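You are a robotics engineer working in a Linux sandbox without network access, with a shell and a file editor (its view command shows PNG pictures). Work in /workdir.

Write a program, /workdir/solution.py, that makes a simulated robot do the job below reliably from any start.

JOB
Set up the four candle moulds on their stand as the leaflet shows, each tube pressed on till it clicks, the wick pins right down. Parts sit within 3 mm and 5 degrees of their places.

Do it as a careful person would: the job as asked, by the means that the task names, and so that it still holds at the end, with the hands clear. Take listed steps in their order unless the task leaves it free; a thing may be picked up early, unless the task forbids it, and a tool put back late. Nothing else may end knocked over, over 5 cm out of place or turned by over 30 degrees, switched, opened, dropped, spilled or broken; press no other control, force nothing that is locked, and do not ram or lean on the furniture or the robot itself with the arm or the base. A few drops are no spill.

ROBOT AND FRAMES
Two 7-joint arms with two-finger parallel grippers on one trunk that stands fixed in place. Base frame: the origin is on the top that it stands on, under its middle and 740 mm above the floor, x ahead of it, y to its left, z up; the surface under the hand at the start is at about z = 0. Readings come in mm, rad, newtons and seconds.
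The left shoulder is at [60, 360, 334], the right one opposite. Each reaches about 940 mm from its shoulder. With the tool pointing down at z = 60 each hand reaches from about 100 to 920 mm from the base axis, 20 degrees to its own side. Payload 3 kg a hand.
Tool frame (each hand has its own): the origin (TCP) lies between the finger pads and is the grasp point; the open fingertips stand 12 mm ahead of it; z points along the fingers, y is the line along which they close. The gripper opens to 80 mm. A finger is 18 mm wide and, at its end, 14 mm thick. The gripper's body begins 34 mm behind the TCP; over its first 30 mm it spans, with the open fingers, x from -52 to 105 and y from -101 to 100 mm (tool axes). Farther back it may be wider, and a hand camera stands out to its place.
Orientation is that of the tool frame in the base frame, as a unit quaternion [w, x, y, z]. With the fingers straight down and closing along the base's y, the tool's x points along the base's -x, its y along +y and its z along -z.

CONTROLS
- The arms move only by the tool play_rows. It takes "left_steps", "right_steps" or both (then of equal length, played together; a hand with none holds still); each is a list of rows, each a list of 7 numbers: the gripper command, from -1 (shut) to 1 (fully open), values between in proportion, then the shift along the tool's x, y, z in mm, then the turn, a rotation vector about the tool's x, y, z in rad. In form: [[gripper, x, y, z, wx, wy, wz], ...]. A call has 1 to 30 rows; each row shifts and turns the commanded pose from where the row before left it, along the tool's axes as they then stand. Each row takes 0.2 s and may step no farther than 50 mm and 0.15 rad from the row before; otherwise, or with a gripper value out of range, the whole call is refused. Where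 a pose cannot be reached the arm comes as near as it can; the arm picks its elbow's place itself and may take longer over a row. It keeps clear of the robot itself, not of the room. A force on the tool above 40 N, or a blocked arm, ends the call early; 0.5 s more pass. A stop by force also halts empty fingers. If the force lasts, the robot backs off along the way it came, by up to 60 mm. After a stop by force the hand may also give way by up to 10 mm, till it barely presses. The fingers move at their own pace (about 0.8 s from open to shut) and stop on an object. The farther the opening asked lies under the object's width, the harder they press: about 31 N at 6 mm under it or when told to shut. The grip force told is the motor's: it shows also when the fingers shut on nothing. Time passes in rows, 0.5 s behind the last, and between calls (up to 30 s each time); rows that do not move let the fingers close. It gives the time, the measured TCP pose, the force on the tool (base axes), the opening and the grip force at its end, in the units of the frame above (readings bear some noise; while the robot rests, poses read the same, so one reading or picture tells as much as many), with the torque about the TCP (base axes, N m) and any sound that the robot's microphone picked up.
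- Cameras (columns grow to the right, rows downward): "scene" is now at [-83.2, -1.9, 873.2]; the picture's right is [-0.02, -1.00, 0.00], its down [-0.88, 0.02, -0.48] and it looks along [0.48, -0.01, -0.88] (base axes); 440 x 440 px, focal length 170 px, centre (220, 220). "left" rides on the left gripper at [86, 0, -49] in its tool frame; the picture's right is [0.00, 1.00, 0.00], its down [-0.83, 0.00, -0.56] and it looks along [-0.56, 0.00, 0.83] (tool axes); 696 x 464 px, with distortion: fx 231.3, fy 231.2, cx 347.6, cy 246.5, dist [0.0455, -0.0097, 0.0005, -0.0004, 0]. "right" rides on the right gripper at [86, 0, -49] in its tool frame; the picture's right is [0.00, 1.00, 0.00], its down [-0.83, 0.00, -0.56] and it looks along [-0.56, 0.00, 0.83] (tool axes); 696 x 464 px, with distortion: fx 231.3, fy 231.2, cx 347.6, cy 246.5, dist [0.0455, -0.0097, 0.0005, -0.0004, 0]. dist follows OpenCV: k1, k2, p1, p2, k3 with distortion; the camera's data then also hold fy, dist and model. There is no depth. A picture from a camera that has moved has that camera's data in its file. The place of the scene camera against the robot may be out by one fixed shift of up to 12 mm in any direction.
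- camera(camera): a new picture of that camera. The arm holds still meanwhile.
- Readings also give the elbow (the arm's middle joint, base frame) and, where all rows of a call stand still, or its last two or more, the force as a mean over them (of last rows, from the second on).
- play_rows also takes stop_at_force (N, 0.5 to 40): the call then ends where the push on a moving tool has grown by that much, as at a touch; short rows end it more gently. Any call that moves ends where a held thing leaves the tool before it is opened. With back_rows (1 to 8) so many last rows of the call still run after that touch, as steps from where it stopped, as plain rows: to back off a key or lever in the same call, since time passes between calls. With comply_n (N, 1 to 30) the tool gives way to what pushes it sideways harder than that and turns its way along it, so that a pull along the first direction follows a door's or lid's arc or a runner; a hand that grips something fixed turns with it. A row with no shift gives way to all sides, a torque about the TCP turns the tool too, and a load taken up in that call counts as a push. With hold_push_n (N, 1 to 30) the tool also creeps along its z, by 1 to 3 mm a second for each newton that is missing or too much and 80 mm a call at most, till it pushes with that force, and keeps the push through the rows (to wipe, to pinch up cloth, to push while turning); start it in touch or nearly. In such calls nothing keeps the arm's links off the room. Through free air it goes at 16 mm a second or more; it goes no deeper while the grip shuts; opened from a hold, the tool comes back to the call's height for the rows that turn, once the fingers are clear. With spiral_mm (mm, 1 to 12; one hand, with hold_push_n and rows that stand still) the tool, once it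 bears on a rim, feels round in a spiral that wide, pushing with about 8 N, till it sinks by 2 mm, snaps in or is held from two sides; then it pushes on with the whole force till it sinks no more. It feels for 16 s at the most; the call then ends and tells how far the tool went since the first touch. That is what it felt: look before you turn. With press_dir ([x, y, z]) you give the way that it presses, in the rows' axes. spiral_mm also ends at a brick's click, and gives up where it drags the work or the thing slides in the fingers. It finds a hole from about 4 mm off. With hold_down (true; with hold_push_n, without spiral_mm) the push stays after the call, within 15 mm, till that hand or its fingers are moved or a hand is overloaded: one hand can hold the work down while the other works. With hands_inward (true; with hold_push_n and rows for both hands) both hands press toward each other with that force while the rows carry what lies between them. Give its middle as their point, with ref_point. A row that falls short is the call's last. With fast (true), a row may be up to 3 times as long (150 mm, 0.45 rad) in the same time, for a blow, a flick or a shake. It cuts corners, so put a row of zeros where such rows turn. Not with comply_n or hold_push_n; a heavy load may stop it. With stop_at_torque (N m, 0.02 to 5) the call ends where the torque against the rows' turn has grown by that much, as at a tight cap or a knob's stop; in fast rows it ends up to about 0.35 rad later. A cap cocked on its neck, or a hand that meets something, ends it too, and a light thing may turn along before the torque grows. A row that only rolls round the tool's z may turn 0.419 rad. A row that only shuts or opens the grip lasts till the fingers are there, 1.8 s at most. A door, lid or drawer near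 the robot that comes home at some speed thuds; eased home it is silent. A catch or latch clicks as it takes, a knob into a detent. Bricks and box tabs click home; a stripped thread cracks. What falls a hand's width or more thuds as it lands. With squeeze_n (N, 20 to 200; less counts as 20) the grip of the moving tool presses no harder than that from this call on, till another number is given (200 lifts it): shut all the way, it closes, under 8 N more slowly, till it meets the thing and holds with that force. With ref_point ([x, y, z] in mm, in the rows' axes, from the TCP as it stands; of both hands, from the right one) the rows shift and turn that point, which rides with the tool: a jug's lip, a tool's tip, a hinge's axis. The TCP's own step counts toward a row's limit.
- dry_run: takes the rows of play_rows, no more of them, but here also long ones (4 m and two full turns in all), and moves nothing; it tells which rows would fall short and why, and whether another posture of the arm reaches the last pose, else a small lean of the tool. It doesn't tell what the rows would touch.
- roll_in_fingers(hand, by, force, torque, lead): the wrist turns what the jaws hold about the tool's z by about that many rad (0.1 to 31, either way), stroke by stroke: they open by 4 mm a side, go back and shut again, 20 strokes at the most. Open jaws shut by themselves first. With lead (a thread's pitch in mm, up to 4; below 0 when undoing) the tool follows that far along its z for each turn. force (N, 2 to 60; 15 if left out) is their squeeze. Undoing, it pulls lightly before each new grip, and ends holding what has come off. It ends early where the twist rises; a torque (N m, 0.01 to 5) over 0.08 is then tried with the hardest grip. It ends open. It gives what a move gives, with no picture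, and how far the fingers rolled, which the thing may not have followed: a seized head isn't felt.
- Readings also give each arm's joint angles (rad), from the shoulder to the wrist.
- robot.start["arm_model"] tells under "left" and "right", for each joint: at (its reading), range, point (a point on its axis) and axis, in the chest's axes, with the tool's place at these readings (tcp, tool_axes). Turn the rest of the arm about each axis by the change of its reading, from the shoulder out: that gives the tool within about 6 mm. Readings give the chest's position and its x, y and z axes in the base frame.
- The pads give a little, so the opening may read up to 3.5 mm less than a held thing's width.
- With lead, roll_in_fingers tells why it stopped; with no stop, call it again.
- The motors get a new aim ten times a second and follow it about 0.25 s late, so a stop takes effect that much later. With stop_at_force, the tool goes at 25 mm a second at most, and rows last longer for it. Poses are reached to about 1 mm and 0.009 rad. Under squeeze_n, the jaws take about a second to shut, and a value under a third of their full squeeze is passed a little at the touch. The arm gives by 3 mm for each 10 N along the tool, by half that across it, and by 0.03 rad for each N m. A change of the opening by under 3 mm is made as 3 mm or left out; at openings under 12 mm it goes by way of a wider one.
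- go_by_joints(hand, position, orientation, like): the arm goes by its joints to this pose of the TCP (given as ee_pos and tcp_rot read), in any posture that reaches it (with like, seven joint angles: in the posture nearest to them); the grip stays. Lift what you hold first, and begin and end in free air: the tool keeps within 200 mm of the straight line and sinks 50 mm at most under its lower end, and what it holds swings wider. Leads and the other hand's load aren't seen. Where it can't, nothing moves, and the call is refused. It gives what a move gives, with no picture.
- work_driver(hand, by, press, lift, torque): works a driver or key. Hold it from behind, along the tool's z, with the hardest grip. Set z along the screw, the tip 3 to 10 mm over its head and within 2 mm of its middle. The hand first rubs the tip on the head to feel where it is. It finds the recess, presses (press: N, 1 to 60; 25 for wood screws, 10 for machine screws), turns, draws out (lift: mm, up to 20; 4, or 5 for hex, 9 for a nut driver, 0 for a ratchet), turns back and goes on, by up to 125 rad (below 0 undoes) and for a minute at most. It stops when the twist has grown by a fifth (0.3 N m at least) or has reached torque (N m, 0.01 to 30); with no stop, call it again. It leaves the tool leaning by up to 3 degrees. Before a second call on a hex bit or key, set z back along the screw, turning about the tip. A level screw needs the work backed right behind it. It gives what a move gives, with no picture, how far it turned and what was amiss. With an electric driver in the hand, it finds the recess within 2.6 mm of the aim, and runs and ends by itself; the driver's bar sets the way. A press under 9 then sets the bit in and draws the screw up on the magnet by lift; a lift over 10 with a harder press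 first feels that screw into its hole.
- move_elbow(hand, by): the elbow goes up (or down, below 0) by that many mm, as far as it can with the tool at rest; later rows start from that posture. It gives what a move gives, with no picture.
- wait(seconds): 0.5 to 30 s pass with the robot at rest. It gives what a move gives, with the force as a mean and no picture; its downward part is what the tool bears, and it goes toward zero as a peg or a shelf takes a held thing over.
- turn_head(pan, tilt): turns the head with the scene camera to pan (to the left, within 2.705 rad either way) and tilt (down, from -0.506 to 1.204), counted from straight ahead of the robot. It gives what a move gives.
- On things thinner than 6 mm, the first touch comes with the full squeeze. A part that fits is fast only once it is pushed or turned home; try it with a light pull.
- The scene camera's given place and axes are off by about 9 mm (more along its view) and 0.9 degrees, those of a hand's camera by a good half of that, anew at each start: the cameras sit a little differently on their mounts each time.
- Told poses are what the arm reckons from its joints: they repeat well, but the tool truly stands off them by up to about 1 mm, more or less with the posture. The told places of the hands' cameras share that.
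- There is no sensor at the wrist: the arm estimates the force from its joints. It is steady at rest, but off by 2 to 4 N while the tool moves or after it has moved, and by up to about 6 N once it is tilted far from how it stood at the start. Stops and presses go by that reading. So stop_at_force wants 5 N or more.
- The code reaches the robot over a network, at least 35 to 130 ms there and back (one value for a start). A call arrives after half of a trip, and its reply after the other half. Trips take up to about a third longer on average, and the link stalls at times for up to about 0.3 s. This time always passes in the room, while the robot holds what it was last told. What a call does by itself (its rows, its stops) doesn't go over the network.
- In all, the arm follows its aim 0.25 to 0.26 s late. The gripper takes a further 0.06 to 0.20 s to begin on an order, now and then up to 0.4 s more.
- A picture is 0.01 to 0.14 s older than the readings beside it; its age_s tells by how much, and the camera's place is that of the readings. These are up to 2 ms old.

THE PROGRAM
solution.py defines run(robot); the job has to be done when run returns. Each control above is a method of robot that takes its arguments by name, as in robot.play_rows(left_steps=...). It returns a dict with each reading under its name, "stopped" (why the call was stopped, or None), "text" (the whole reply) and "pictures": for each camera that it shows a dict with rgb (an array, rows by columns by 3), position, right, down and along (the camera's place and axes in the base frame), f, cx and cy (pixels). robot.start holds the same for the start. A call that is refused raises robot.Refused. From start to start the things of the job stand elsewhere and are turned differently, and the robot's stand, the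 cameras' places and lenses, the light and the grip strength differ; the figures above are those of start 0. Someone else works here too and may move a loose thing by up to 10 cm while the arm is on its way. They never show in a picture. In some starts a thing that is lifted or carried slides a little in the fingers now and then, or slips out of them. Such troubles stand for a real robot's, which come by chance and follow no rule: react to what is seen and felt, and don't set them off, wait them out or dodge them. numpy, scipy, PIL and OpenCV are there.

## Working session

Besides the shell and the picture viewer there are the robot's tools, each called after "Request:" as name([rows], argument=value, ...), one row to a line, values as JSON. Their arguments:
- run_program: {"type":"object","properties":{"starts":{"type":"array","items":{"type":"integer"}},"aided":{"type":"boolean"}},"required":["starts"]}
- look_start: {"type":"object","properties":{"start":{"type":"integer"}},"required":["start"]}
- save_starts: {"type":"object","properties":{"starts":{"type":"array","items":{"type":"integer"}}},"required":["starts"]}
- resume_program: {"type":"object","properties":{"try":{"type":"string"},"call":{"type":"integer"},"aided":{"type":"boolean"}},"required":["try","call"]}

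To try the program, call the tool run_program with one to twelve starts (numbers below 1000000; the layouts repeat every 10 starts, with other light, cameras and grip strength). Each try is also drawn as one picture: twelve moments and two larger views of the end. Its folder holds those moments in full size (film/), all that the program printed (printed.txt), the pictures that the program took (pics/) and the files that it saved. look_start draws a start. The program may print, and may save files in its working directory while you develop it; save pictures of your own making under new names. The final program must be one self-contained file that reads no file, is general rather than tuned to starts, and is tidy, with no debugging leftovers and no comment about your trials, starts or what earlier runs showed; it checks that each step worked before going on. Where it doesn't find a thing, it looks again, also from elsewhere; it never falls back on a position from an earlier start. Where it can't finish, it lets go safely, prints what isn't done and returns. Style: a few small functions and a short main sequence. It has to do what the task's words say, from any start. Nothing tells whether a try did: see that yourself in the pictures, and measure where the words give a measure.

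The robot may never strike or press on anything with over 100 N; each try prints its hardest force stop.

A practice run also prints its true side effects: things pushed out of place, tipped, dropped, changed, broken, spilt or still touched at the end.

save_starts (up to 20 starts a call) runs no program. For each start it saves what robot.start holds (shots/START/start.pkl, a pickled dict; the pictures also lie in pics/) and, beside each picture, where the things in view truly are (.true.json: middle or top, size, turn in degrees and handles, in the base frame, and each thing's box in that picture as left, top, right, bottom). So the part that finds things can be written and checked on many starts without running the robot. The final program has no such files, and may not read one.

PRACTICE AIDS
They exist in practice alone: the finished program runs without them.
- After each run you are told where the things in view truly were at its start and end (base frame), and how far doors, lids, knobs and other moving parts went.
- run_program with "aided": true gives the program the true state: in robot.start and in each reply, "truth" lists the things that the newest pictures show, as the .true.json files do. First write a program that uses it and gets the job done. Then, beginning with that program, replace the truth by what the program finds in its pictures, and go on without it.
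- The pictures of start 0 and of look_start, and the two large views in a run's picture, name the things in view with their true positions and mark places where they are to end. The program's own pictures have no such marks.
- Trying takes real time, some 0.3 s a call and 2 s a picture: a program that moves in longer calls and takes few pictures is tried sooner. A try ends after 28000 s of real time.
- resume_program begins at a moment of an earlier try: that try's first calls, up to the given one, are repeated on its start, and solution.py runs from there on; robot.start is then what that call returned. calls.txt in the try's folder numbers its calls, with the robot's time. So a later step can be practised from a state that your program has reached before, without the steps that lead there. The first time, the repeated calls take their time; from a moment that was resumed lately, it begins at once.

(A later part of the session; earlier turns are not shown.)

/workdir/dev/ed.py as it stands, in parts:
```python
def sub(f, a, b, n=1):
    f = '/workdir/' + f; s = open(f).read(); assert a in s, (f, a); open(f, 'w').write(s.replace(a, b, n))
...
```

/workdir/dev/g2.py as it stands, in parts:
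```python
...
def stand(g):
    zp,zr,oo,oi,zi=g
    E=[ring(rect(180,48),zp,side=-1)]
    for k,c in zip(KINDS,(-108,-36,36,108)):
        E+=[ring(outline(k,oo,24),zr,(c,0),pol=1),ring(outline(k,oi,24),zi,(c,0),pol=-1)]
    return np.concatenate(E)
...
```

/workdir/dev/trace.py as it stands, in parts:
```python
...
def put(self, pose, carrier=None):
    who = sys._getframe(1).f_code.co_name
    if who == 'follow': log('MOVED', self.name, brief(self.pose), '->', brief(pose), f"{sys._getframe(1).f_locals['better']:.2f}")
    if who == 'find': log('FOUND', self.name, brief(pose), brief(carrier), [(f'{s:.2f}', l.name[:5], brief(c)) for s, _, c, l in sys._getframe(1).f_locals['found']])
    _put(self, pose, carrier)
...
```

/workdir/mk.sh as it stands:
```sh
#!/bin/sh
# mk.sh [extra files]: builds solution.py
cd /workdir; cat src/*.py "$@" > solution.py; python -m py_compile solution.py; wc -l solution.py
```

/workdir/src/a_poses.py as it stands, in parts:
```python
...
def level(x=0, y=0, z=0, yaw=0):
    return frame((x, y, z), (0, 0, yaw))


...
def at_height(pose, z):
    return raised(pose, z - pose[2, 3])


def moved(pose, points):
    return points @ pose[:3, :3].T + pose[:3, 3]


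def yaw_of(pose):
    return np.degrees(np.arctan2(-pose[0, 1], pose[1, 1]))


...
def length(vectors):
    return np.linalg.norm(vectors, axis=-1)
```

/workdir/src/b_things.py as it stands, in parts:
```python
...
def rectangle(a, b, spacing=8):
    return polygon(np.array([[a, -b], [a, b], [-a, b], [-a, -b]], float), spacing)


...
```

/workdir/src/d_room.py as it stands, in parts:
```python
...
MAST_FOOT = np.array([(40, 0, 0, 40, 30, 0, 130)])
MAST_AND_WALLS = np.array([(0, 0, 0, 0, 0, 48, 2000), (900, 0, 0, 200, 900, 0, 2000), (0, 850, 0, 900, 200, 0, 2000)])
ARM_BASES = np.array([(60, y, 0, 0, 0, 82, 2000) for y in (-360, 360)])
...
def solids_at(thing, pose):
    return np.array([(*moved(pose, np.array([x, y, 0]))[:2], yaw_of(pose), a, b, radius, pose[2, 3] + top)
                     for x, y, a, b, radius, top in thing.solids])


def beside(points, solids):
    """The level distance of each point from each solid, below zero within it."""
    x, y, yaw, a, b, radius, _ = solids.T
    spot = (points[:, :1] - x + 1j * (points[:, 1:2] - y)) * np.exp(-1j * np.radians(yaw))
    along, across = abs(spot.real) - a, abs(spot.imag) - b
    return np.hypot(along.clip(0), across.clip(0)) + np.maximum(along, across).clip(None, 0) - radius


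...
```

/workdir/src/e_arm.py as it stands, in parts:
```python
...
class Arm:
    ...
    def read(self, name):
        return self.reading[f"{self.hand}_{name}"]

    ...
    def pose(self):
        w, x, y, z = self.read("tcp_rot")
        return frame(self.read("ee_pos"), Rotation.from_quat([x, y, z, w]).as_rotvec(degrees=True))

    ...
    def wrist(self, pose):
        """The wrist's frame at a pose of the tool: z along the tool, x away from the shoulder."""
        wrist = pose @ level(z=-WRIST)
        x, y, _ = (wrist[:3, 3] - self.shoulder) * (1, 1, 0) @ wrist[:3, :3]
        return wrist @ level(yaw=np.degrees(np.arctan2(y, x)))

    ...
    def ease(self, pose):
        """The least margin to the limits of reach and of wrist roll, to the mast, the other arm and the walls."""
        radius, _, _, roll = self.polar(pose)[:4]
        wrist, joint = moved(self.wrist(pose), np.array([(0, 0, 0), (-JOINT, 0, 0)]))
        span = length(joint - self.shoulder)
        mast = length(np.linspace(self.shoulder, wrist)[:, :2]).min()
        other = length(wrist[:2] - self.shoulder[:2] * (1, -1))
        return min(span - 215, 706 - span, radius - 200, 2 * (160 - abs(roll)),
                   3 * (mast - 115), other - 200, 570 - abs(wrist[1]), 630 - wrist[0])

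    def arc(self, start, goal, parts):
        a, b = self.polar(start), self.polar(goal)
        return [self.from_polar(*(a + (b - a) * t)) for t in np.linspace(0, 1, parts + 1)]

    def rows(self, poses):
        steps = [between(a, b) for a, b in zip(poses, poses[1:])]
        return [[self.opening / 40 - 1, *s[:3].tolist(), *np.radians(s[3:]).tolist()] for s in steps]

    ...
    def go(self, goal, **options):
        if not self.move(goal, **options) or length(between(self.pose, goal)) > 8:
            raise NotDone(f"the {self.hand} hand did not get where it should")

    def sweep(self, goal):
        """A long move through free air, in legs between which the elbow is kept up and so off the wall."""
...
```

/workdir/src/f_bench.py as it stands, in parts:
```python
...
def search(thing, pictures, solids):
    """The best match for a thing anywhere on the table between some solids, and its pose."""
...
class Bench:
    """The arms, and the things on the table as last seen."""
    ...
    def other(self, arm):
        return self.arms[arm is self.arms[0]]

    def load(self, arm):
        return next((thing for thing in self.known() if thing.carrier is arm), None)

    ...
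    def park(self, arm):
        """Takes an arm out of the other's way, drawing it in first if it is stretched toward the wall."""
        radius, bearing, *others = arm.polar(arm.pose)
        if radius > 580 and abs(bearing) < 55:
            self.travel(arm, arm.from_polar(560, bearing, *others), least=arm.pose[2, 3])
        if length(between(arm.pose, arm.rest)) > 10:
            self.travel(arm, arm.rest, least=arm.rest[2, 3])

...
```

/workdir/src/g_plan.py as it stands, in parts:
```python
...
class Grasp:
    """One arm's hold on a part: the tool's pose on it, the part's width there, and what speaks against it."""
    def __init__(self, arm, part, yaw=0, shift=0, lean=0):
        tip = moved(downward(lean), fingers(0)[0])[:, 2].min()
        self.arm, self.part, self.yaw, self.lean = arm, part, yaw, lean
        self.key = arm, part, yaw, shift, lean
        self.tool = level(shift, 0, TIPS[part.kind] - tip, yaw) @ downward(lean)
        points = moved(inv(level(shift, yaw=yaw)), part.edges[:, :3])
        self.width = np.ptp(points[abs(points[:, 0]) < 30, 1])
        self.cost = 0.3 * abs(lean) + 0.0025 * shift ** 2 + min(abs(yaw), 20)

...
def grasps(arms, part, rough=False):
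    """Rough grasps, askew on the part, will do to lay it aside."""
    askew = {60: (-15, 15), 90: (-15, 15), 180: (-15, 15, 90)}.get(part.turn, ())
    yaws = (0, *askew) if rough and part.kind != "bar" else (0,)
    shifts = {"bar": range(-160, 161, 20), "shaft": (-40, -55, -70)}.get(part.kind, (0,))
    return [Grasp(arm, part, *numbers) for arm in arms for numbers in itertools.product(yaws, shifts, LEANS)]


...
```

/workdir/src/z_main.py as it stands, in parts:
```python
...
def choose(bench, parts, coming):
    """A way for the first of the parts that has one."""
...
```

```bash
cd /workdir; python dev/sum.py '026_*'; grep -n -B8 -A3 'GO FAILED' runs/026_start122/log.txt | cut -c1-330; echo; grep -n 'RAISED\|FAILED\|carry_out\|DRY\|MOVED\|FOUND' runs/026_start128/log.txt | cut -c1-300 | head -60
```

```text
start120  roufL squfR@ hexfL@ ovafL wicbR> routL squtR hextL ovatL> ovatL> ovatL wicbR roupL squpL hexpL ovapL | minag 0.48 worst 1.2 cpu 75.0 elb 448.9
start121  roufL squfR@ hexfL ovafL> ovafL routL squtR@ hextL ovatR wicbR roupL squpL hexpL ovapL | minag 0.65 worst 1.4 cpu 50.7 elb 431.9
start122  roufR squfR@ hexfL@ ovafR>U ovafL routL squtR hextL ovatR wicbR roupR squpL hexpL ovapL | minag 0.64 worst 0.9 cpu 55.7 elb 462.0
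start123  roufR squfR> squfR@ hexfL ovafR> ovafL wicbR> routL squtL hextL ovatR wicbL roupL squpL hexpL ovapL | minag 0.68 worst 1.4 cpu 77.5 elb 448.1
start124  roufR squfR hexfL ovafR> ovafL wicbR> routR squtR hextL ovatR wicbR roupL squpL hexpL ovapL | minag 0.54 worst 1.0 cpu 92.1 elb 522.1
start125  roufR squfR@ hexfL ovafR> ovafL wicbL> routL squtR hextL ovatL wicbL roupR squpL hexpL ovapL | minag 0.56 worst 1.8 cpu 80.4 elb 446.0
start126  roufR squfR@ hexfR ovafR> ovafR wicbL> routR squtR hextL ovatR wicbR roupL!119 squpL hexpL ovapL | minag 0.49 worst 1.1 cpu 88.9 elb 438.1
start127  roufR squfR> squfR hexfLSLIP# hexfL@ ovafL> ovafL routL squtR hextL ovatL wicbR roupR squpL hexpL ovapL | minag 0.54 worst 0.9 cpu 57.2 elb 462.0
start128  roufR squfR hexfL ovafR>#U ovafR> ovafL routL squtL hextL ovatL wicbL roupL squpL hexpL ovapL | minag 0.58 worst 1.2 cpu 133. elb 448.1
start129  roufR squfR@ hexfLSLIP# hexfL ovafR> ovafL routL squtL hextL ovatR wicbL roupL squpL hexpL ovapL | minag 0.62 worst 1.5 cpu 57.1 elb 450.0
69- 226.4 #163   fit25 match oval foot [-1.2 -0.4 -0.4  0.   0.  -0.3] agree 0.85 [241.6 362.3  -0.4]@-117.2 ([241.0, 362.0, 13.0], -117.0, 0, 0.0)
70- 229.3 #165   fit26 match oval foot [ 0.9  0.9 -0.3  0.   0.   0.6] agree 0.84 [242.  361.   -0.3]@-116.6 ([241.0, 362.0, 13.0], -117.0, 0, 0.0)
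71- 234.3 #168   grip right 0 => 55.20
72- 235.6 #169   deliver  <oval foot right cost 103 lean 10 shift 0 askew 90 [241.4 361.   20.4]@153.1 -> [320.  360.   20.4]@135.0 ASIDE>
73- 239.0 #173    fit27 weigh [ 0.8  0.1  0.7  0.8 -0.4  0.3] [319.5 359.8  47.1]@45.3 ([318.0, 360.0], 47.0, -135.0, 1)
74- 242.1 #175     ~ [320.4, 360.6, 19.7] [-1.9, -0.8, 0.0] 55.2 stopped in row 5 (right hand): touch
75- 242.1 #175    lower => 0.02
76- 243.2 #176    grip right 69.99 => 70.10
77: 247.6 #178  GO FAILED right [320.6 360.  289. ]@134.4 [ 2.2 -0.5 11.7 -0.1  0.   0. ] [1.063, 0.75, 0.201, 1.127, 0.009, 1.211, -1.143] [0.2, -0.6, -1.5] ['right hand out of reach, approached as far as the arm can: row 5 (row 5: the arm would meet the other arm; short by 11.0 mm and 0.0 rad)']
78- 247.6 #178  withdraw 
79- 248.6 #179   grip left 74.50 => 74.40
80- 250.4 #181   grip right 84.10 => 80.00
81: 252.1 #183   GO FAILED right [320.9 360.5 289. ]@134.6 [ 1.8 -0.  11.5 -0.   0.   0. ] [1.065, 0.75, 0.201, 1.127, 0.009, 1.211, -1.143] [0.6, -0.6, -1.0] ['right hand out of reach, approached as far as the arm can: row 1 (row 1: the arm would meet the other arm; short by 12.0 mm and 0.0 rad)']
82- 252.1 #183   swing right [ 410. -490.  400.]@-0.0 (1.06, 0.75, 0.20, 1.13, 0.01, 1.21)
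83- 255.2 #184  survey 
84- 327.1 #242  carry_out  <oval foot left cost 51 lean 20 shift 0 askew -0 [321.1 361.   21.4]@-135.1 -> [312.8 -83.1  32.1]@-87.0>

5:  80.6 #67    FOUND leaflet [573. -23.   0.]@-107.0 None [('0.97', 'leafl', 'None')]
6:  80.6 #67    FOUND pin block [477.7 360.4   0. ]@-54.7 None [('0.90', 'pin b', 'None')]
7:  80.6 #67    FOUND wick bar [170.   37.6   0. ]@-76.8 None [('0.89', 'wick ', 'None')]
8:  80.6 #67    FOUND round foot [360.6 295.8   0. ]@92.3 None [('0.82', 'round', 'None')]
9:  80.6 #67    FOUND square foot [279.8 326.4   0. ]@121.0 None [('0.94', 'squar', 'None')]
10:  80.6 #67    FOUND hexagonal foot [367.3 416.7   0. ]@95.6 None [('0.85', 'hexag', 'None')]
11:  80.6 #67    FOUND oval foot [194.3 365.9   0. ]@-102.0 None [('0.88', 'oval ', 'None')]
12:  80.6 #67    FOUND round tube [ 238.9 -307.6    0. ]@163.1 None [('0.79', 'round', 'None')]
13:  80.6 #67    FOUND square tube [ 350.  -300.1    0. ]@-158.0 None [('0.87', 'squar', 'None')]
14:  80.6 #67    FOUND hexagonal tube [ 197.1 -191.2    0. ]@166.2 None [('0.88', 'hexag', 'None')]
15:  80.6 #67    FOUND oval tube [ 307.  -176.4    0. ]@93.9 None [('0.92', 'oval ', 'None')]
16:  80.6 #69   carry_out  <round foot right cost 27 lean 10 shift 0 askew -0 [360.6 295.8  20.4]@17.3 -> [296.3 157.9  31.4]@43.5>
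31: 128.6 #96   carry_out  <square foot right cost 23 lean -0 shift 0 askew -0 [279.8 326.4  19. ]@121.0 -> [295.8  86.   29.8]@88.7>
46: 162.5 #126  carry_out  <hexagonal foot left cost 31 lean -0 shift 0 askew -0 [367.3 416.7  19. ]@-24.4 -> [294.   14.3  29.6]@-91.4>
73: 424.6 #362  DRY 28 {'r11B': 12, 'l12B': 14, 'r12B': 2}
74: 424.6 #362  carry_out  <oval foot right cost 126 lean 20 shift 0 askew 90 [194.3 365.9  21.4]@168.0 -> [400.  160.   21.4]@135.0 ASIDE>
77: 443.3 #372   GO FAILED right [196.8 369.2  61.4]@168.2 [-10.3   0.8 -26.5   0.3  -0.2   0.1] [1.002, 0.976, 0.445, 1.316, -0.017, 0.929, -1.653] [-2.8, -0.1, 0.3] ["right hand out of reach, approached as far as the arm can: row 6 (row 6: the arm would meet the robot's body; short by 29.0 mm and 
78: 443.3 #372  RAISED in carry_out NotDone('the right hand did not get where it should')
82: 449.2 #378   GO FAILED right [444.1 185.1 325.9]@126.0 [-279.2   92.2   97.1  -12.6   -4.9  -40.1] [0.988, 0.731, 0.489, 1.171, 0.033, 1.295, -1.576] [-0.1, -0.3, -0.5] ['right hand out of reach, approached as far as the arm can: row 1 (row 1: the arm would meet the other arm; short by 40.0 mm a
85: 523.8 #439  DRY 2 {'l12B': 1, 'r11B': 1}
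86: 523.8 #439  carry_out  <oval foot right cost 139 lean 30 shift 0 askew 90 [196.8 369.2  21.9]@168.2 -> [400.  160.   21.9]@-135.0 ASIDE>
95: 574.7 #469  carry_out  <oval foot left cost 56 lean 20 shift 0 askew -0 [400.5 160.4  21.4]@-45.1 -> [290.2 -57.1  32.2]@-92.1>
110: 602.4 #498  carry_out  <round tube left cost 27 lean -20 shift 0 askew -0 [ 238.9 -307.6   73.4]@-16.9 -> [299.1 159.  100.6]@-62.2>
124: 656.7 #522  carry_out  <square tube left cost 21 lean -10 shift 0 askew -0 [ 350.  -300.1   72.4]@-158.0 -> [295.5  87.2  99.2]@-92.3>
139: 687.2 #552  DRY 1 {'l8O': 1}
140: 687.2 #552  carry_out  <hexagonal tube left cost 22 lean -0 shift 0 askew -0 [ 197.1 -191.2   71. ]@-13.8 -> [292.7  14.6  98.4]@-92.1>
154: 712.7 #576  carry_out  <oval tube left cost 36 lean 10 shift 0 askew -0 [ 307.  -176.4   72.4]@93.9 -> [290.4 -57.   99.1]@-92.1>
169: 750.0 #608  carry_out  <wick bar left cost 59 lean -20 shift -100 askew -0 [147.1 134.9  17.4]@-76.8 -> [298.2 150.6 139.2]@-92.2>
184: 806.0 #633  carry_out  <round mould's pin left cost 31 lean -10 shift 0 askew -0 [443.  409.4 145.4]@-54.7 -> [298.2 157.7 151.9]@-92.2>
199: 835.4 #659  carry_out  <square mould's pin left cost 26 lean -0 shift 0 askew -0 [470.  376.1 144. ]@-55.3 -> [295.4  85.7 150.5]@-92.2>
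214: 863.2 #684  carry_out  <hexagonal mould's pin left cost 24 lean -0 shift 0 askew -0 [492.8 343.2 144. ]@-55.2 -> [292.6  13.8 150.5]@-92.2>
229: 890.9 #709  carry_out  <oval mould's pin left cost 24 lean -0 shift 0 askew -0 [515.6 310.3 144. ]@-55.2 -> [289.8 -58.2 150.5]@-92.2>
```

```bash
cd /workdir; for d in runs/0{17,18,19,20,24}_start*8; do echo $d; grep -B1 'carry_out  <oval foot' $d/log.txt | cut -c1-200; done 2>/dev/null; sed -n 60,95p runs/026_start128/log.txt | cut -c1-420; cat dev/t6.py
```

```text
runs/017_start8
 220.7 #182  DRY 11 {'r11B': 4, 'r12B': 5, 'l12B': 2}
 220.7 #182  carry_out  <oval foot right cost 117 lean 30 shift 0 askew 90 [197.5 367.7  21.9]@166.0 -> [440.  240.   21.9]@90.0 ASIDE>
--
 255.8 #203   grip right 69.79 => 69.90
 267.4 #210  carry_out  <oval foot left cost 52 lean 20 shift 0 askew -0 [439.9 240.2  21.4]@0.0 -> [289.6 -56.5  32.2]@-91.9>
runs/018_start8
runs/019_start8
runs/020_start108
 330.5 #261  DRY 11 {'r11B': 4, 'r12B': 5, 'l12B': 2}
 330.5 #261  carry_out  <oval foot right cost 117 lean 30 shift 0 askew 90 [197.2 368.1  21.9]@164.4 -> [440.  240.   21.9]@90.0 ASIDE>
--
 363.7 #280   grip right 69.79 => 69.50
 376.2 #287  carry_out  <oval foot left cost 53 lean 20 shift 0 askew -0 [439.5 240.8  21.4]@0.2 -> [291.9 -57.2  32.4]@-91.7>
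runs/024_start118
 197.5 #162  DRY 5 {'r11B': 3, 'l12B': 2}
 197.5 #162  carry_out  <oval foot left cost 130 lean -45 shift 0 askew 90 [197.7 367.8  21.8]@-12.9 -> [280.  440.   21.8]@-45.0 ASIDE>
--
 219.7 #181    grip left 69.79 => 69.90
 220.7 #184  carry_out  <oval foot left cost 58 lean 20 shift 0 askew -0 [279.8 440.4  21.4]@-135.2 -> [290.5 -56.3  32.6]@-92.2>
 188.1 #149    seated => True
 197.3 #162  withdraw 
 200.5 #163   grip left 74.30 => 74.30
 202.3 #165   grip right 72.20 => 72.20
 203.1 #166  survey 
 270.2 #228  withdraw 
 276.5 #229   grip left 88.30 => 80.00
 278.3 #231   grip right 86.20 => 80.00
 279.1 #232  survey 
 344.0 #293  withdraw 
 350.4 #294   grip left 94.00 => 80.00
 351.9 #296   grip right 94.00 => 80.00
 352.7 #297  survey 
 424.6 #362  DRY 28 {'r11B': 12, 'l12B': 14, 'r12B': 2}
 424.6 #362  carry_out  <oval foot right cost 126 lean 20 shift 0 askew 90 [194.3 365.9  21.4]@168.0 -> [400.  160.   21.4]@135.0 ASIDE>
 430.2 #363   grip right 69.99 => 69.90
 441.2 #371   fit55 match oval foot [-3.8  1.7  0.1  0.   0.   0.1] agree 0.89 [196.8 369.2   0.1]@-101.8 ([197.0, 369.0, 13.0], -102.0, 0, 0.0)
 443.3 #372   GO FAILED right [196.8 369.2  61.4]@168.2 [-10.3   0.8 -26.5   0.3  -0.2   0.1] [1.002, 0.976, 0.445, 1.316, -0.017, 0.929, -1.653] [-2.8, -0.1, 0.3] ["right hand out of reach, approached as far as the arm can: row 6 (row 6: the arm would meet the robot's body; short by 29.0 mm and 0.0 rad)"]
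 443.3 #372  RAISED in carry_out NotDone('the right hand did not get where it should')
 443.3 #372  withdraw 
 444.0 #373   grip left 94.00 => 80.00
 445.8 #375   grip right 83.90 => 80.00
 449.2 #378   GO FAILED right [444.1 185.1 325.9]@126.0 [-279.2   92.2   97.1  -12.6   -4.9  -40.1] [0.988, 0.731, 0.489, 1.171, 0.033, 1.295, -1.576] [-0.1, -0.3, -0.5] ['right hand out of reach, approached as far as the arm can: row 1 (row 1: the arm would meet the other arm; short by 40.0 mm and 0.087 rad)']
 449.2 #378   swing right [ 410. -490.  400.]@-0.0 (0.99, 0.73, 0.49, 1.17, 0.03, 1.29)
 452.6 #379  survey 
 523.8 #439  DRY 2 {'l12B': 1, 'r11B': 1}
 523.8 #439  carry_out  <oval foot right cost 139 lean 30 shift 0 askew 90 [196.8 369.2  21.9]@168.2 -> [400.  160.   21.9]@-135.0 ASIDE>
 529.4 #440   grip right 69.99 => 69.90
 543.8 #450   fit67 match oval foot [ 1.   1.3 -1.   0.   0.   0.8] agree 0.86 [197.9 368.   -1. ]@-101.1 ([197.0, 369.0, 13.0], -102.0, 0, 0.0)
 548.7 #453   grip right 0 => 54.70
 549.9 #454   deliver  <oval foot right cost 139 lean 30 shift 0 askew 90 [196.8 369.2  21.9]@168.2 -> [400.  160.   21.9]@-135.0 ASIDE>
 553.9 #458    fit68 weigh [-0.1 -0.2 -0.1  1.6  0.1 -0. ] [401.1 159.6 154.2]@135.1 ([400.0, 158.0], 154.0, -46.0, 0)
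 557.1 #460     ~ [399.9, 159.8, 21.9] [-1.9, -1.9, 0.5] 54.7 stopped in row 5 (right hand): touch
 557.1 #460    lower => -0.06
 558.3 #461    grip right 69.99 => 69.70
 574.7 #469  carry_out  <oval foot left cost 56 lean 20 shift 0 askew -0 [400.5 160.4  21.4]@-45.1 -> [290.2 -57.1  32.2]@-92.1>
exec(open('/workdir/dev/off.py').read())
class Rb: start = {}
B = pickle.load(open('dev/layouts.pkl', 'rb'))
def desc(w):
    G = w.grasp; g = between(downward(), level(yaw=-yaw_of(G.tool)) @ G.tool)
    return f'{G.part.name[:3]}{G.part.kind[0]} {G.arm.hand[0]} {w.cost:.0f} l{-g[4]:.0f}' + (f' s{G.tool[0,3]:.0f}' if G.part.kind == 'bar' else '') + (f' ASIDE y{yaw_of(G.tool):.0f} {w.goal[:2,3]} {yaw_of(w.goal):.0f}' if w.aside else '')
Arm.pose = property(lambda s: s.rest); Arm.reaches = lambda *a: True; Bench.park = lambda *a: 0
for s in map(int, sys.argv[1:]):
    b = Bench(Rb); t0 = time.time()
    for t in b.things[:-4]: t.put(B[s][t.name])
    out = []
    for part in b.feet + [None] + b.tubes + [b.bar] + b.pins:
        if part is None:
            w = plan(b, b.bar, b.tubes)
            if w and w.aside: out.append(desc(w)); b.bar.put(w.goal)
            continue
        for _ in range(3):
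            w = plan(b, part); out.append(desc(w) if w else f'**{part.name} none**')
            if not w or not w.aside: break
            part.put(w.goal)
        part.put(b.stand.pose @ part.seat, b.stand)
    print(s, ' | '.join(out), round(time.time() - t0))
```

```bash
cd /workdir; awk '$1>=362 && $1<=380 || $1>=439 && $1<=455' runs/026_start128/elbow.txt | cut -c1-170; cat runs/026_start128/calls.txt | sed -n 148,166p | cut -c1-160
```

```text
363 play_rows right [409.8, -490.2, 400.6] [-64.8, -418.9, 630.0] [0.185, -0.658, -0.442, 2.45, -0.276, 1.307, -0.101]
364 move_elbow right [409.8, -490.3, 400.5] [-61.9, -399.0, 634.8] [0.082, -0.632, -0.361, 2.454, -0.22, 1.292, -0.154]
365 play_rows right [409.8, -490.2, 400.5] [-61.9, -399.0, 634.8] [0.082, -0.632, -0.361, 2.454, -0.22, 1.292, -0.154]
366 move_elbow right [409.7, -490.2, 400.4] [-53.9, -366.2, 640.1] [-0.099, -0.602, -0.215, 2.459, -0.127, 1.274, -0.239]
367 play_rows right [538.0, -321.1, 370.6] [55.0, -373.0, 660.0] [0.211, -0.276, -0.138, 2.286, 0.021, 1.056, -0.667]
368 play_rows right [561.4, -72.6, 341.1] [142.0, -317.0, 647.0] [0.442, 0.031, 0.042, 2.035, 0.171, 0.981, -1.066]
369 play_rows right [441.4, 182.2, 314.1] [189.9, -233.1, 605.0] [0.641, 0.342, 0.295, 1.7, 0.173, 1.051, -1.368]
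370 play_rows right [195.7, 367.3, 290.8] [174.0, -119.0, 523.0] [0.986, 0.723, 0.478, 1.216, 0.042, 1.257, -1.587]
372 play_rows right [196.0, 368.6, 89.8] [194.0, -85.1, 449.8] [1.002, 0.976, 0.445, 1.316, -0.017, 0.929, -1.653]
373 play_rows left [409.8, 489.9, 399.9] [-63.0, 405.9, 633.1] [0.12, -0.641, -0.391, 2.454, -0.241, 1.297, -0.129]
374 play_rows left [409.8, 489.9, 400.0] [-63.0, 405.9, 633.1] [0.12, -0.641, -0.391, 2.454, -0.241, 1.297, -0.129]
375 play_rows right [196.1, 368.6, 90.1] [192.8, -85.0, 450.2] [1.002, 0.974, 0.445, 1.318, -0.017, 0.929, -1.651]
376 play_rows right [196.6, 369.6, 304.8] [174.1, -117.1, 521.0] [0.988, 0.731, 0.487, 1.169, 0.033, 1.297, -1.576]
377 play_rows right [196.3, 369.6, 304.4] [174.1, -117.1, 521.0] [0.988, 0.731, 0.489, 1.171, 0.033, 1.295, -1.576]
378 play_rows right [196.3, 369.6, 304.4] [174.1, -117.1, 521.0] [0.988, 0.731, 0.489, 1.171, 0.033, 1.295, -1.576]
379 go_by_joints right [409.6, -490.1, 399.7] [-42.1, -328.0, 643.1] [-0.325, -0.586, -0.028, 2.461, -0.01, 1.265, -0.342]
380 play_rows left [409.8, 489.8, 399.9] [-63.0, 405.9, 633.1] [0.12, -0.641, -0.391, 2.454, -0.241, 1.297, -0.129]
440 play_rows right [409.8, -490.1, 399.7] [-64.2, -420.0, 630.0] [0.188, -0.653, -0.443, 2.447, -0.276, 1.314, -0.094]
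441 move_elbow right [409.7, -490.2, 399.6] [-59.9, -399.1, 635.0] [0.082, -0.625, -0.36, 2.45, -0.218, 1.299, -0.148]
442 play_rows right [409.8, -490.1, 399.7] [-59.9, -399.1, 635.0] [0.082, -0.627, -0.36, 2.45, -0.218, 1.299, -0.148]
443 move_elbow right [410.7, -490.0, 399.9] [-50.9, -366.0, 641.1] [-0.103, -0.593, -0.208, 2.452, -0.124, 1.281, -0.234]
444 play_rows right [546.6, -320.6, 367.5] [60.1, -372.1, 660.0] [0.213, -0.262, -0.145, 2.29, 0.042, 1.011, -0.684]
445 play_rows right [572.9, -65.9, 338.4] [149.0, -314.9, 644.8] [0.442, 0.054, 0.028, 2.028, 0.272, 0.934, -1.147]
446 play_rows right [446.7, 193.8, 311.1] [199.0, -230.8, 600.1] [0.623, 0.37, 0.293, 1.686, 0.319, 1.021, -1.463]
447 play_rows right [196.3, 368.7, 291.0] [186.9, -118.0, 513.1] [0.944, 0.759, 0.492, 1.19, 0.202, 1.285, -1.677]
449 play_rows right [197.5, 370.9, 62.1] [203.0, -79.9, 422.1] [0.991, 1.065, 0.431, 1.241, 0.176, 0.962, -1.82]
451 play_rows right [198.2, 368.4, 61.9] [203.9, -81.1, 423.0] [0.986, 1.061, 0.433, 1.251, 0.175, 0.963, -1.831]
452 play_rows right [197.7, 366.8, 21.7] [203.1, -73.8, 396.8] [1.0, 1.14, 0.422, 1.206, 0.159, 0.935, -1.841]
453 play_rows right [197.8, 366.8, 21.8] [203.9, -73.9, 398.0] [1.0, 1.14, 0.422, 1.208, 0.159, 0.934, -1.841]
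454 play_rows right [198.5, 366.9, 41.4] [204.3, -77.2, 410.0] [0.991, 1.101, 0.431, 1.229, 0.161, 0.951, -1.831]
455 play_rows right [198.0, 366.3, 175.7] [198.9, -103.1, 480.0] [0.941, 0.876, 0.483, 1.292, 0.169, 1.101, -1.749]
148 188.1 s play_rows
149 188.1 s camera
150 190.8 s play_rows
151 192.2 s play_rows
152 193.8 s play_rows
153 195.2 s play_rows
154 197.3 s play_rows
155 197.5 s dry_run
156 197.7 s dry_run
157 197.9 s dry_run
158 198.1 s dry_run
159 198.2 s dry_run
160 198.4 s dry_run
161 198.6 s dry_run
162 198.8 s dry_run
163 200.5 s play_rows
164 201.3 s play_rows
165 202.3 s play_rows
166 203.1 s play_rows
```

View /workdir/runs/026_start128/film.png

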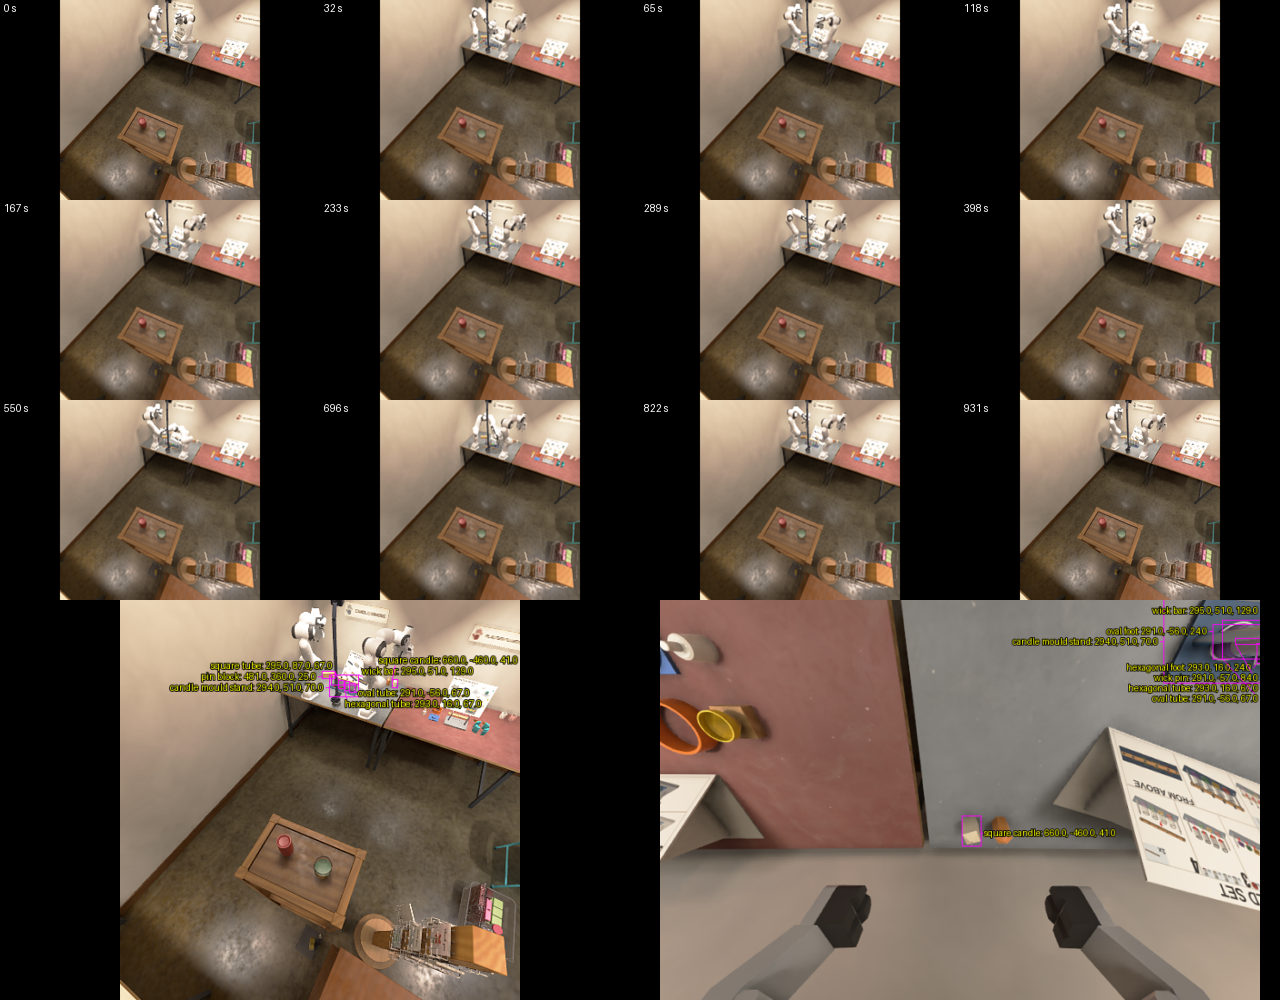

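```bash
cd /workdir; cat > /tmp/x.py <<'EOF'
import re
def run(robot):
    b = Bench(robot); foot = b.feet[3]; out = open('map.txt', 'w')
    for arm in b.arms[::-1]:
        b.park(b.other(arm)) if 0 else 0
        arm.sweep(at_height(arm.pose, 400)); arm.sweep(arm.rest)
    for arm in b.arms[::-1]:
        for yaw in range(0, 360, 15):
            line = []
            for lean in (-45, -30, -15, 0, 15, 30):
                tool = Grasp(arm, foot, yaw, 0, lean).tool
                take = level(60 + 190, 365) @ tool
                if min(arm.ease(at_height(level(200, 365) @ tool, z)) for z in (22, 125, 300)) < -15: line.append('  .  '); continue
                poses = [arm.pose] + arm.arc(arm.pose, at_height(take, 300), 6)[1:] + arm.arc(at_height(take, 300), take, 3)[1:]
                poses += [level(-4 * k) @ take for k in range(1, 21)]
                try: t = robot.dry_run(**{f'{arm.hand}_steps': arm.rows(poses)})['text']
                except robot.Refused: line.append('  X  '); continue
                if 'fall short' not in t: line.append('<110 '); continue
                n = int(re.search(r'row (\d+)', t)[1]); why = re.search(r'\(row \d+: ([^;]*)', t)
                why = why[1] if why else t
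                line.append((f'{190 - 4 * (n - 10):4d}' if n > 9 else f' r{n} ') + ('O' if 'other arm' in why else 'B' if 's body' in why else 'R'))
                if yaw == 165 and lean == 15: print(t)
            print(arm.hand, f'{yaw:3d}', *line, file=out, flush=True)
EOF
./mk.sh /tmp/x.py
```

```text
1201 solution.py
```

Request:
resume_program(try="026_start128", call=154)

```text
start 128: the program ran to its end; ended at 206 s after 38 calls; force stops 0; side effects: none; picture: runs/027_start128/film.png
truly, at the start (base frame, mm): candle mould stand middle [294.0, 51.0, 70.0], turned -92.0 degrees; round foot middle [363.0, 297.0, 13.0], turned -97.0 degrees; square foot middle [283.0, 329.0, 13.0], turned -59.0 degrees; hexagonal foot middle [371.0, 418.0, 13.0], turned -85.0 degrees; oval foot middle [197.0, 369.0, 13.0], turned -102.0 degrees; wick bar middle [170.0, 40.0, 7.0], turned -77.0 degrees; wick pin middle [447.0, 410.0, 77.0], turned -55.0 degrees; wick pin middle [470.0, 378.0, 77.0], turned -55.0 degrees; wick pin middle [493.0, 345.0, 77.0], turned -55.0 degrees; wick pin middle [516.0, 312.0, 77.0], turned -55.0 degrees; square tube middle [348.0, -299.0, 40.0], turned -69.0 degrees; hexagonal tube middle [196.0, -189.0, 40.0], turned -74.0 degrees; oval tube middle [305.0, -175.0, 40.0], turned -87.0 degrees; leaflet middle [573.0, -22.0, 133.0], turned -108.0 degrees; pin block middle [481.0, 360.0, 25.0], turned -55.0 degrees
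truly, at the end (base frame, mm): candle mould stand middle [294.0, 51.0, 70.0], turned -92.0 degrees; round foot middle [298.0, 160.0, 24.0], turned -71.0 degrees; square foot middle [296.0, 87.0, 24.0], turned -92.0 degrees; hexagonal foot middle [292.0, 16.0, 24.0], turned -152.0 degrees; oval foot middle [197.0, 369.0, 13.0], turned -102.0 degrees; wick bar middle [170.0, 40.0, 7.0], turned -77.0 degrees; wick pin middle [447.0, 410.0, 77.0], turned -55.0 degrees; wick pin middle [470.0, 378.0, 77.0], turned -55.0 degrees; wick pin middle [493.0, 345.0, 77.0], turned -55.0 degrees; wick pin middle [516.0, 312.0, 77.0], turned -55.0 degrees; round tube middle [236.0, -306.0, 40.0], turned -123.0 degrees; square tube middle [348.0, -299.0, 40.0], turned -69.0 degrees; hexagonal tube middle [196.0, -189.0, 40.0], turned -74.0 degrees; oval tube middle [305.0, -175.0, 40.0], turned -87.0 degrees; pin block middle [481.0, 360.0, 25.0], turned -55.0 degrees; square candle middle [660.0, -460.0, 41.0], turned -70.0 degrees
right hand would fall short: row 6, 22, 23, 24, 25, 26, 27, 28, 29 (row 6: the arm would meet the other arm; short by 44.0 mm and 0.105 rad; no clear posture reaches the last pose from here; it does with the tool turned by [0.14, 0.506, 0.0] rad about the base axes)
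```

```bash
cd /workdir; grep -v '  \.     \.     \.     \.     \.     \.  ' runs/027_start128/map.txt; python - <<'EOF'
import pickle, numpy as np
s = pickle.load(open('/workdir/shots/0/start.pkl','rb'))
print(s.keys()); print(s['arm_model']['left'])
EOF
```

```text
right   0  r6 O  r6 O  r6 O   .     .     .  
right  15   .     .    r6 O   .     .     .  
right  30   .     .    r6 O   .     .     .  
right 105   .     .     .     .     .    r9 B
right 120   .     .     .     .     .    170B
right 135   .     .     .     .     .    142B
right 150   .     .     .     .    r6 O  126B
right 165   .     .     .     .    r6 O  126B
right 180   .     .     .     .    r6 O  r6 O
right 195   .     .     .     .    r6 O   .  
right 210   .     .     .     .    r6 O   .  
right 270  r8 B   .     .     .     .     .  
right 285  186B  r9 B   .     .     .     .  
right 315  138B  142B   .     .     .     .  
right 330  130B  154B  r6 O   .     .     .  
right 345  134B  158B  r6 O   .     .     .  
left   0  134B   .     .     .     .     .  
left  15  134B   .     .     .     .     .  
left  30  134B   .     .     .     .     .  
left  45  134B   .     .     .     .     .  
left 330  134B   .     .     .     .     .  
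left 345  134B   .     .     .     .     .  
dict_keys(['stopped', 'text', 'time_s', 'left_ee_pos', 'left_tcp_rot', 'left_force', 'left_wrist_torque', 'left_width', 'left_grip_force', 'left_joint angles', 'left_elbow', 'right_ee_pos', 'right_tcp_rot', 'right_force', 'right_wrist_torque', 'right_width', 'right_grip_force', 'right_joint angles', 'right_elbow', 'chest position', 'chest axes', 'head pan, tilt', 'pictures', 'arm_model'])
{'at': [-0.0754, -0.52831, 0.01361, 2.5213, 0.00716, 1.14878, -0.06685], 'range': [[-2.86234, 2.86234], [-1.72788, 1.72788], [-2.86234, 2.86234], [0.10472, 3.03687], [-2.86234, 2.86234], [-0.57596, 3.12414], [-3.64774, 2.07694]], 'point': [[60.0, 360.0, 0.0], [60.0, 360.0, 0.0], [-98.8, 348.0, 273.0], [-27.7, 352.3, 314.5], [355.6, 377.3, 232.4], [355.6, 377.3, 232.4], [443.3, 383.2, 125.4]], 'axis': [[0.0, 0.0, -1.0], [-0.0754, 0.9972, 0.0], [0.5026, 0.038, -0.8637], [-0.0637, 0.9979, 0.0068], [-0.9101, -0.0609, 0.4098], [-0.0666, 0.9978, 0.0003], [0.0004, -0.0003, 1.0]], 'slides': [False, False, False, False, False, False, False], 'tcp': [443.3, 383.2, 25.4], 'tool_axes': [[-1.0, 0.0001, 0.0004], [0.0001, 1.0, 0.0003], [-0.0004, 0.0003, -1.0]]}
```

```bash
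cd /workdir; cp -r src src_old3; cat dev/ed.py; cat dev/off.py | head -30; python - <<'EOF'
exec(open('dev/ed.py').read())
sub('e_arm', '''        """The least margin to the limits of reach and of wrist roll, to the mast, the other arm and the walls."""''',
 '''        """The least margin to the limits of reach and of wrist roll, to the mast, the arms' bases and the walls."""''')
sub('e_arm', '''        return min(span - 215, 706 - span, radius - 200, 2 * (160 - abs(roll)),
                   3 * (mast - 115), other - 200, 570 - abs(wrist[1]), 630 - wrist[0])''',
'''        base = beside(pose[None, :, 3], ARM_BASES).min()
        return min(span - 215, 706 - span, radius - 200, 2 * (160 - abs(roll)), 3 * (mast - 115),
                   other - 200, base - 40, 570 - abs(wrist[1]), 630 - wrist[0])''')
sub('g_plan', '''0.0025 * shift ** 2 + min(abs(yaw), 20)''', '''0.0025 * shift ** 2 + min(abs(shift), 3) + min(abs(yaw), 20)''')
sub('g_plan', '''    """Rough grasps, askew on the part, will do to lay it aside."""''', '''    """Rough grasps, askew on the part or off its middle, will do to lay it aside."""''')
sub('g_plan', '''"shaft": (-40, -55, -70)}.get(part.kind, (0,))''', '''"shaft": (-40, -55, -70)}.get(part.kind, (0, -6, 6) if rough else (0,))''')
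sub('g_plan', '''                give]
''', '''                give, at_height(give, 300)]
''')
EOF
```

```text
def sub(f, a, b, n=1):
    f = '/workdir/' + f; s = open(f).read(); assert a in s, (f, a); open(f, 'w').write(s.replace(a, b, n))
def between_(f, a, b, new):
    f = '/workdir/' + f; s = open(f).read(); i = s.index(a); j = s.index(b, i + 1) if b else len(s); open(f, 'w').write(s[:i] + new + s[j:])
import glob, pickle, time, sys
from PIL import Image
import os
exec(''.join(open(f).read() for f in sorted(glob.glob('/workdir/src/*.py'))))
np.set_printoptions(precision=2, suppress=True, linewidth=170)
def load(f, mount=None):
    d = pickle.load(open(f, 'rb'))
    p = Picture(d, d.get('mount', np.eye(4)) if mount is None else mount); p.d = d; p.name = f.split('/')[-1]
    return p.without(moved(d['tool'], c) for c in fingers(d['width']))
def truth_of(pics):
    out = {}
    for p in pics:
        for t in p.d['truth'] or []: out[t['name'].replace('candle mould ', '')] = t
    return out
def terr(pose, t, sym=180):
    return np.r_[pose[:2, 3] - t['centre'][:2], (yaw_of(pose) - t['yaw'] + sym / 2) % sym - sym / 2]
def show(p, L, box=None, sc=3, mask=True):
    im = (cv2.cvtColor(p.lab, cv2.COLOR_Lab2RGB) * 255).clip(0, 255).astype(np.uint8)
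    if mask: im[p.clear == 0] //= 2
    uv = np.concatenate([p.project(moved(M, E[p.facing(E, M), :3])) for E, M in L] + [np.zeros((0, 2))])
    if box is None:
        ok = uv[(uv > 0).all(1) & (uv < (696, 464)).all(1)]
        if not len(ok): ok = np.array([[340, 230.]])
        lo = np.clip(ok.min(0) - 14, 0, [680, 450]).astype(int); hi = np.clip(ok.max(0) + 14, lo + 10, [696, 464]).astype(int); box = (*lo, *hi)
    im = cv2.resize(im[box[1]:box[3], box[0]:box[2]], None, fx=sc, fy=sc, interpolation=cv2.INTER_CUBIC)
    for u in uv:
        q = (u - box[:2] + .5) * sc - .5
        if abs(q).max() < 1e4: cv2.circle(im, (int(round(q[0])), int(round(q[1]))), 1 if sc > 1.5 else 0, (0, 255, 255), -1)
    return im[::-1, ::-1]
def sheet(ims, f, W=1800):Traceback (most recent call last):
  File "<stdin>", line 2, in <module>
  File "<string>", line 2, in sub
FileNotFoundError: [Errno 2] No such file or directory: '/workdir/e_arm'
```

```bash
cd /workdir; python - <<'EOF'
exec(open('dev/ed.py').read())
sub('src/e_arm.py', '''to the mast, the other arm and the walls."""''', '''to the mast, the arms' bases and the walls."""''')
sub('src/e_arm.py', '''        return min(span - 215, 706 - span, radius - 200, 2 * (160 - abs(roll)),
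                   3 * (mast - 115), other - 200, 570 - abs(wrist[1]), 630 - wrist[0])''',
'''        base = beside(pose[None, :, 3], ARM_BASES).min()
        return min(span - 215, 706 - span, radius - 200, 2 * (160 - abs(roll)), 3 * (mast - 115),
                   other - 200, base - 40, 570 - abs(wrist[1]), 630 - wrist[0])''')
sub('src/g_plan.py', '''0.0025 * shift ** 2 + min(abs(yaw), 20)''', '''0.0025 * shift ** 2 + min(abs(shift), 3) + min(abs(yaw), 20)''')
sub('src/g_plan.py', '''    """Rough grasps, askew on the part, will do to lay it aside."""''', '''    """Rough grasps, askew on the part or off its middle, will do to lay it aside."""''')
sub('src/g_plan.py', '''"shaft": (-40, -55, -70)}.get(part.kind, (0,))''', '''"shaft": (-40, -55, -70)}.get(part.kind, (0, -6, 6) if rough else (0,))''')
sub('src/g_plan.py', '''                give]
''', '''                give, at_height(give, 300)]
''')
EOF
cat > /tmp/lay.py <<'EOF'
exec(open('/workdir/dev/off.py').read())
class Rb: start = {}
B = pickle.load(open('dev/layouts.pkl', 'rb'))
b = Bench(Rb); rows = {}
for s in range(10):
    for t in b.things[:-4]: t.put(B[s][t.name])
    for t in b.things[:-4]:
        others = [o for o in b.things[:-4] if o is not t]
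        gaps = {o.name: beside(t.points if t.kind != 'leaflet' else moved(t.pose, np.c_[rectangle(210,100)[:, :2], 0*rectangle(210,100)[:,0]]), solids_at(o, o.pose)).min() for o in others}
        rows.setdefault(t.kind, []).append([*t.pose[:2, 3], yaw_of(t.pose), min(gaps.values()), beside(t.pose[None, :, 3], ARM_BASES).min() + 82, length(t.pose[:2, 3])])
for k, v in rows.items():
    v = np.array(v); print(k, 'min', v.min(0), 'max', v.max(0), 'gap sorted', np.sort(v[:, 3])[:5], 'base', np.sort(v[:, 4])[:6])
EOF
python /tmp/lay.py
```

```text
stand min [256.39   0.56 -98.67  18.13 381.44 256.39] max [331.79  50.68 -80.01  45.67 434.46 332.46] gap sorted [18.13 19.11 19.89 30.08 30.22] base [381.44 387.59 387.84 401.2  409.59 416.27]
leaflet min [ 553.   -135.   -108.     28.57  556.89  562.15] max [622.    22.   -76.    88.13 650.21 622.87] gap sorted [28.57 30.18 36.14 37.41 45.19] base [556.89 564.76 568.6  575.35 582.37 600.74]
block min [429.84 258.64  58.25  25.2  371.08 521.81] max [531.33 358.16 125.02  64.01 473.72 623.87] gap sorted [25.2  29.81 30.12 30.42 44.29] base [371.08 379.34 406.06 406.91 412.52 420.09]
bar min [133.06 -50.43  81.19  19.82 271.15 142.3 ] max [214.1  129.42 102.78  55.86 371.   248.81] gap sorted [19.82 29.33 33.25 43.83 45.35] base [271.15 279.55 294.55 314.73 318.08 332.86]
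foot min [ 145.24  174.1  -120.33   17.12  130.67  284.05] max [466.3  416.95 174.95  69.31 446.81 558.06] gap sorted [17.12 19.11 20.27 21.49 23.16] base [130.67 137.   143.86 144.83 162.36 173.  ]
tube min [ 146.   -353.2  -180.      9.01  129.15  272.33] max [ 451.53 -152.85  176.66   91.32  436.1   537.26] gap sorted [ 9.01  9.71 15.38 15.72 18.97] base [129.15 140.29 145.28 152.61 171.31 177.98]
```

```bash
cd /workdir; cat > dev/synth.py <<'EOF'

import time, pickle, re
def footprint(t):
    return moved(t.pose, np.c_[rectangle(210, 100)[:, :2], 0 * rectangle(210, 100)[:, 0]]) if t.kind == 'leaflet' else t.points
def scatter(b, seed):
    rng = np.random.default_rng(seed); U = rng.uniform
    R = dict(stand=(250, 340, -5, 55, -100, -80), leaflet=(548, 625, -145, 30, -110, -70), block=(425, 535, 250, 365, -127, -53), bar=(125, 220, -60, 135, -103, -75),
             foot=(140, 475, 165, 425, -128, -52), tube=(140, 460, -360, -148, -128, -52))
    while True:
        for t in b.things[:-4]: t.put(None)
        for t in b.things[:-4]:
            for _ in range(60):
                r = R[t.kind]; t.put(level(U(*r[:2]), U(*r[2:4]), 0, U(*r[4:])))
                others = np.vstack([MAST_FOOT, MAST_AND_WALLS[:1]] + [solids_at(o, o.pose) for o in b.things[:-4] if o is not t and o.pose is not None])
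                if beside(footprint(t), others).min() > (9 if t.kind == 'tube' else 16) and beside(t.pose[None, :, 3], ARM_BASES).min() > 46: break
            else: break
        else: return
def desc(w):
    G = w.grasp; return f'{G.part.name[:3]}{G.part.kind[0]}{G.arm.hand[0].upper()}{w.cost:.0f}' + '>' * w.aside
def dry_job(robot, seed):
    b = Bench(robot); scatter(b, seed); out = []
    for a in b.arms: a.reading = REST.get(a.hand, robot.start)
    def work(parts, coming=()):
        for _ in range(3 * len(parts) + 3):
            left = [p for p in parts if not p.done]
            if not left: return
            try: w = choose(b, left, coming)
            except NotDone:
                out.append('**' + str([(p.name, *np.round([*p.pose[:2, 3], yaw_of(p.pose)]).tolist()) for p in left]))
                if coming: return
                left[0].done = True; left[0].put(b.stand.pose @ left[0].seat, b.stand); continue
            if coming and not w.aside: return
            out.append(desc(w)); p = w.grasp.part
            if w.aside: p.put(w.goal)
            else: p.put(b.stand.pose @ p.seat, b.stand); p.done = True
        out.append('**LOOP')
    work(b.feet); work([b.bar], b.tubes); work(b.tubes); work([b.bar]); work(b.pins)
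    return ' '.join(out)
REST = {}
def run(robot):
    b = Bench(robot); out = open('synth.txt', 'w')
    for arm in b.arms: arm.go(at_height(arm.pose, 400)); arm.sweep(arm.rest)
    for arm in b.arms: REST[arm.hand] = arm.reading
    for seed in SEEDS[int(robot.start['left_ee_pos'][0] > SPLIT)::2]:
        t = time.process_time(); print(seed, dry_job(robot, seed), round(time.process_time() - t), file=out, flush=True)
EOF
python - <<'EOF'
import pickle
for s in range(4): print(pickle.load(open(f'/workdir/shots/{s}/start.pkl','rb'))['left_ee_pos'])
EOF
```

```text
[443.4, 383.2, 359.3]
[500.0, 448.2, 284.7]
[478.9, 400.2, 372.4]
[454.3, 464.6, 355.2]
```

```bash
cd /workdir; echo 'SEEDS = range(50); SPLIT = 470' > /tmp/x.py; ./mk.sh dev/synth.py /tmp/x.py
```

```text
1225 solution.py
```

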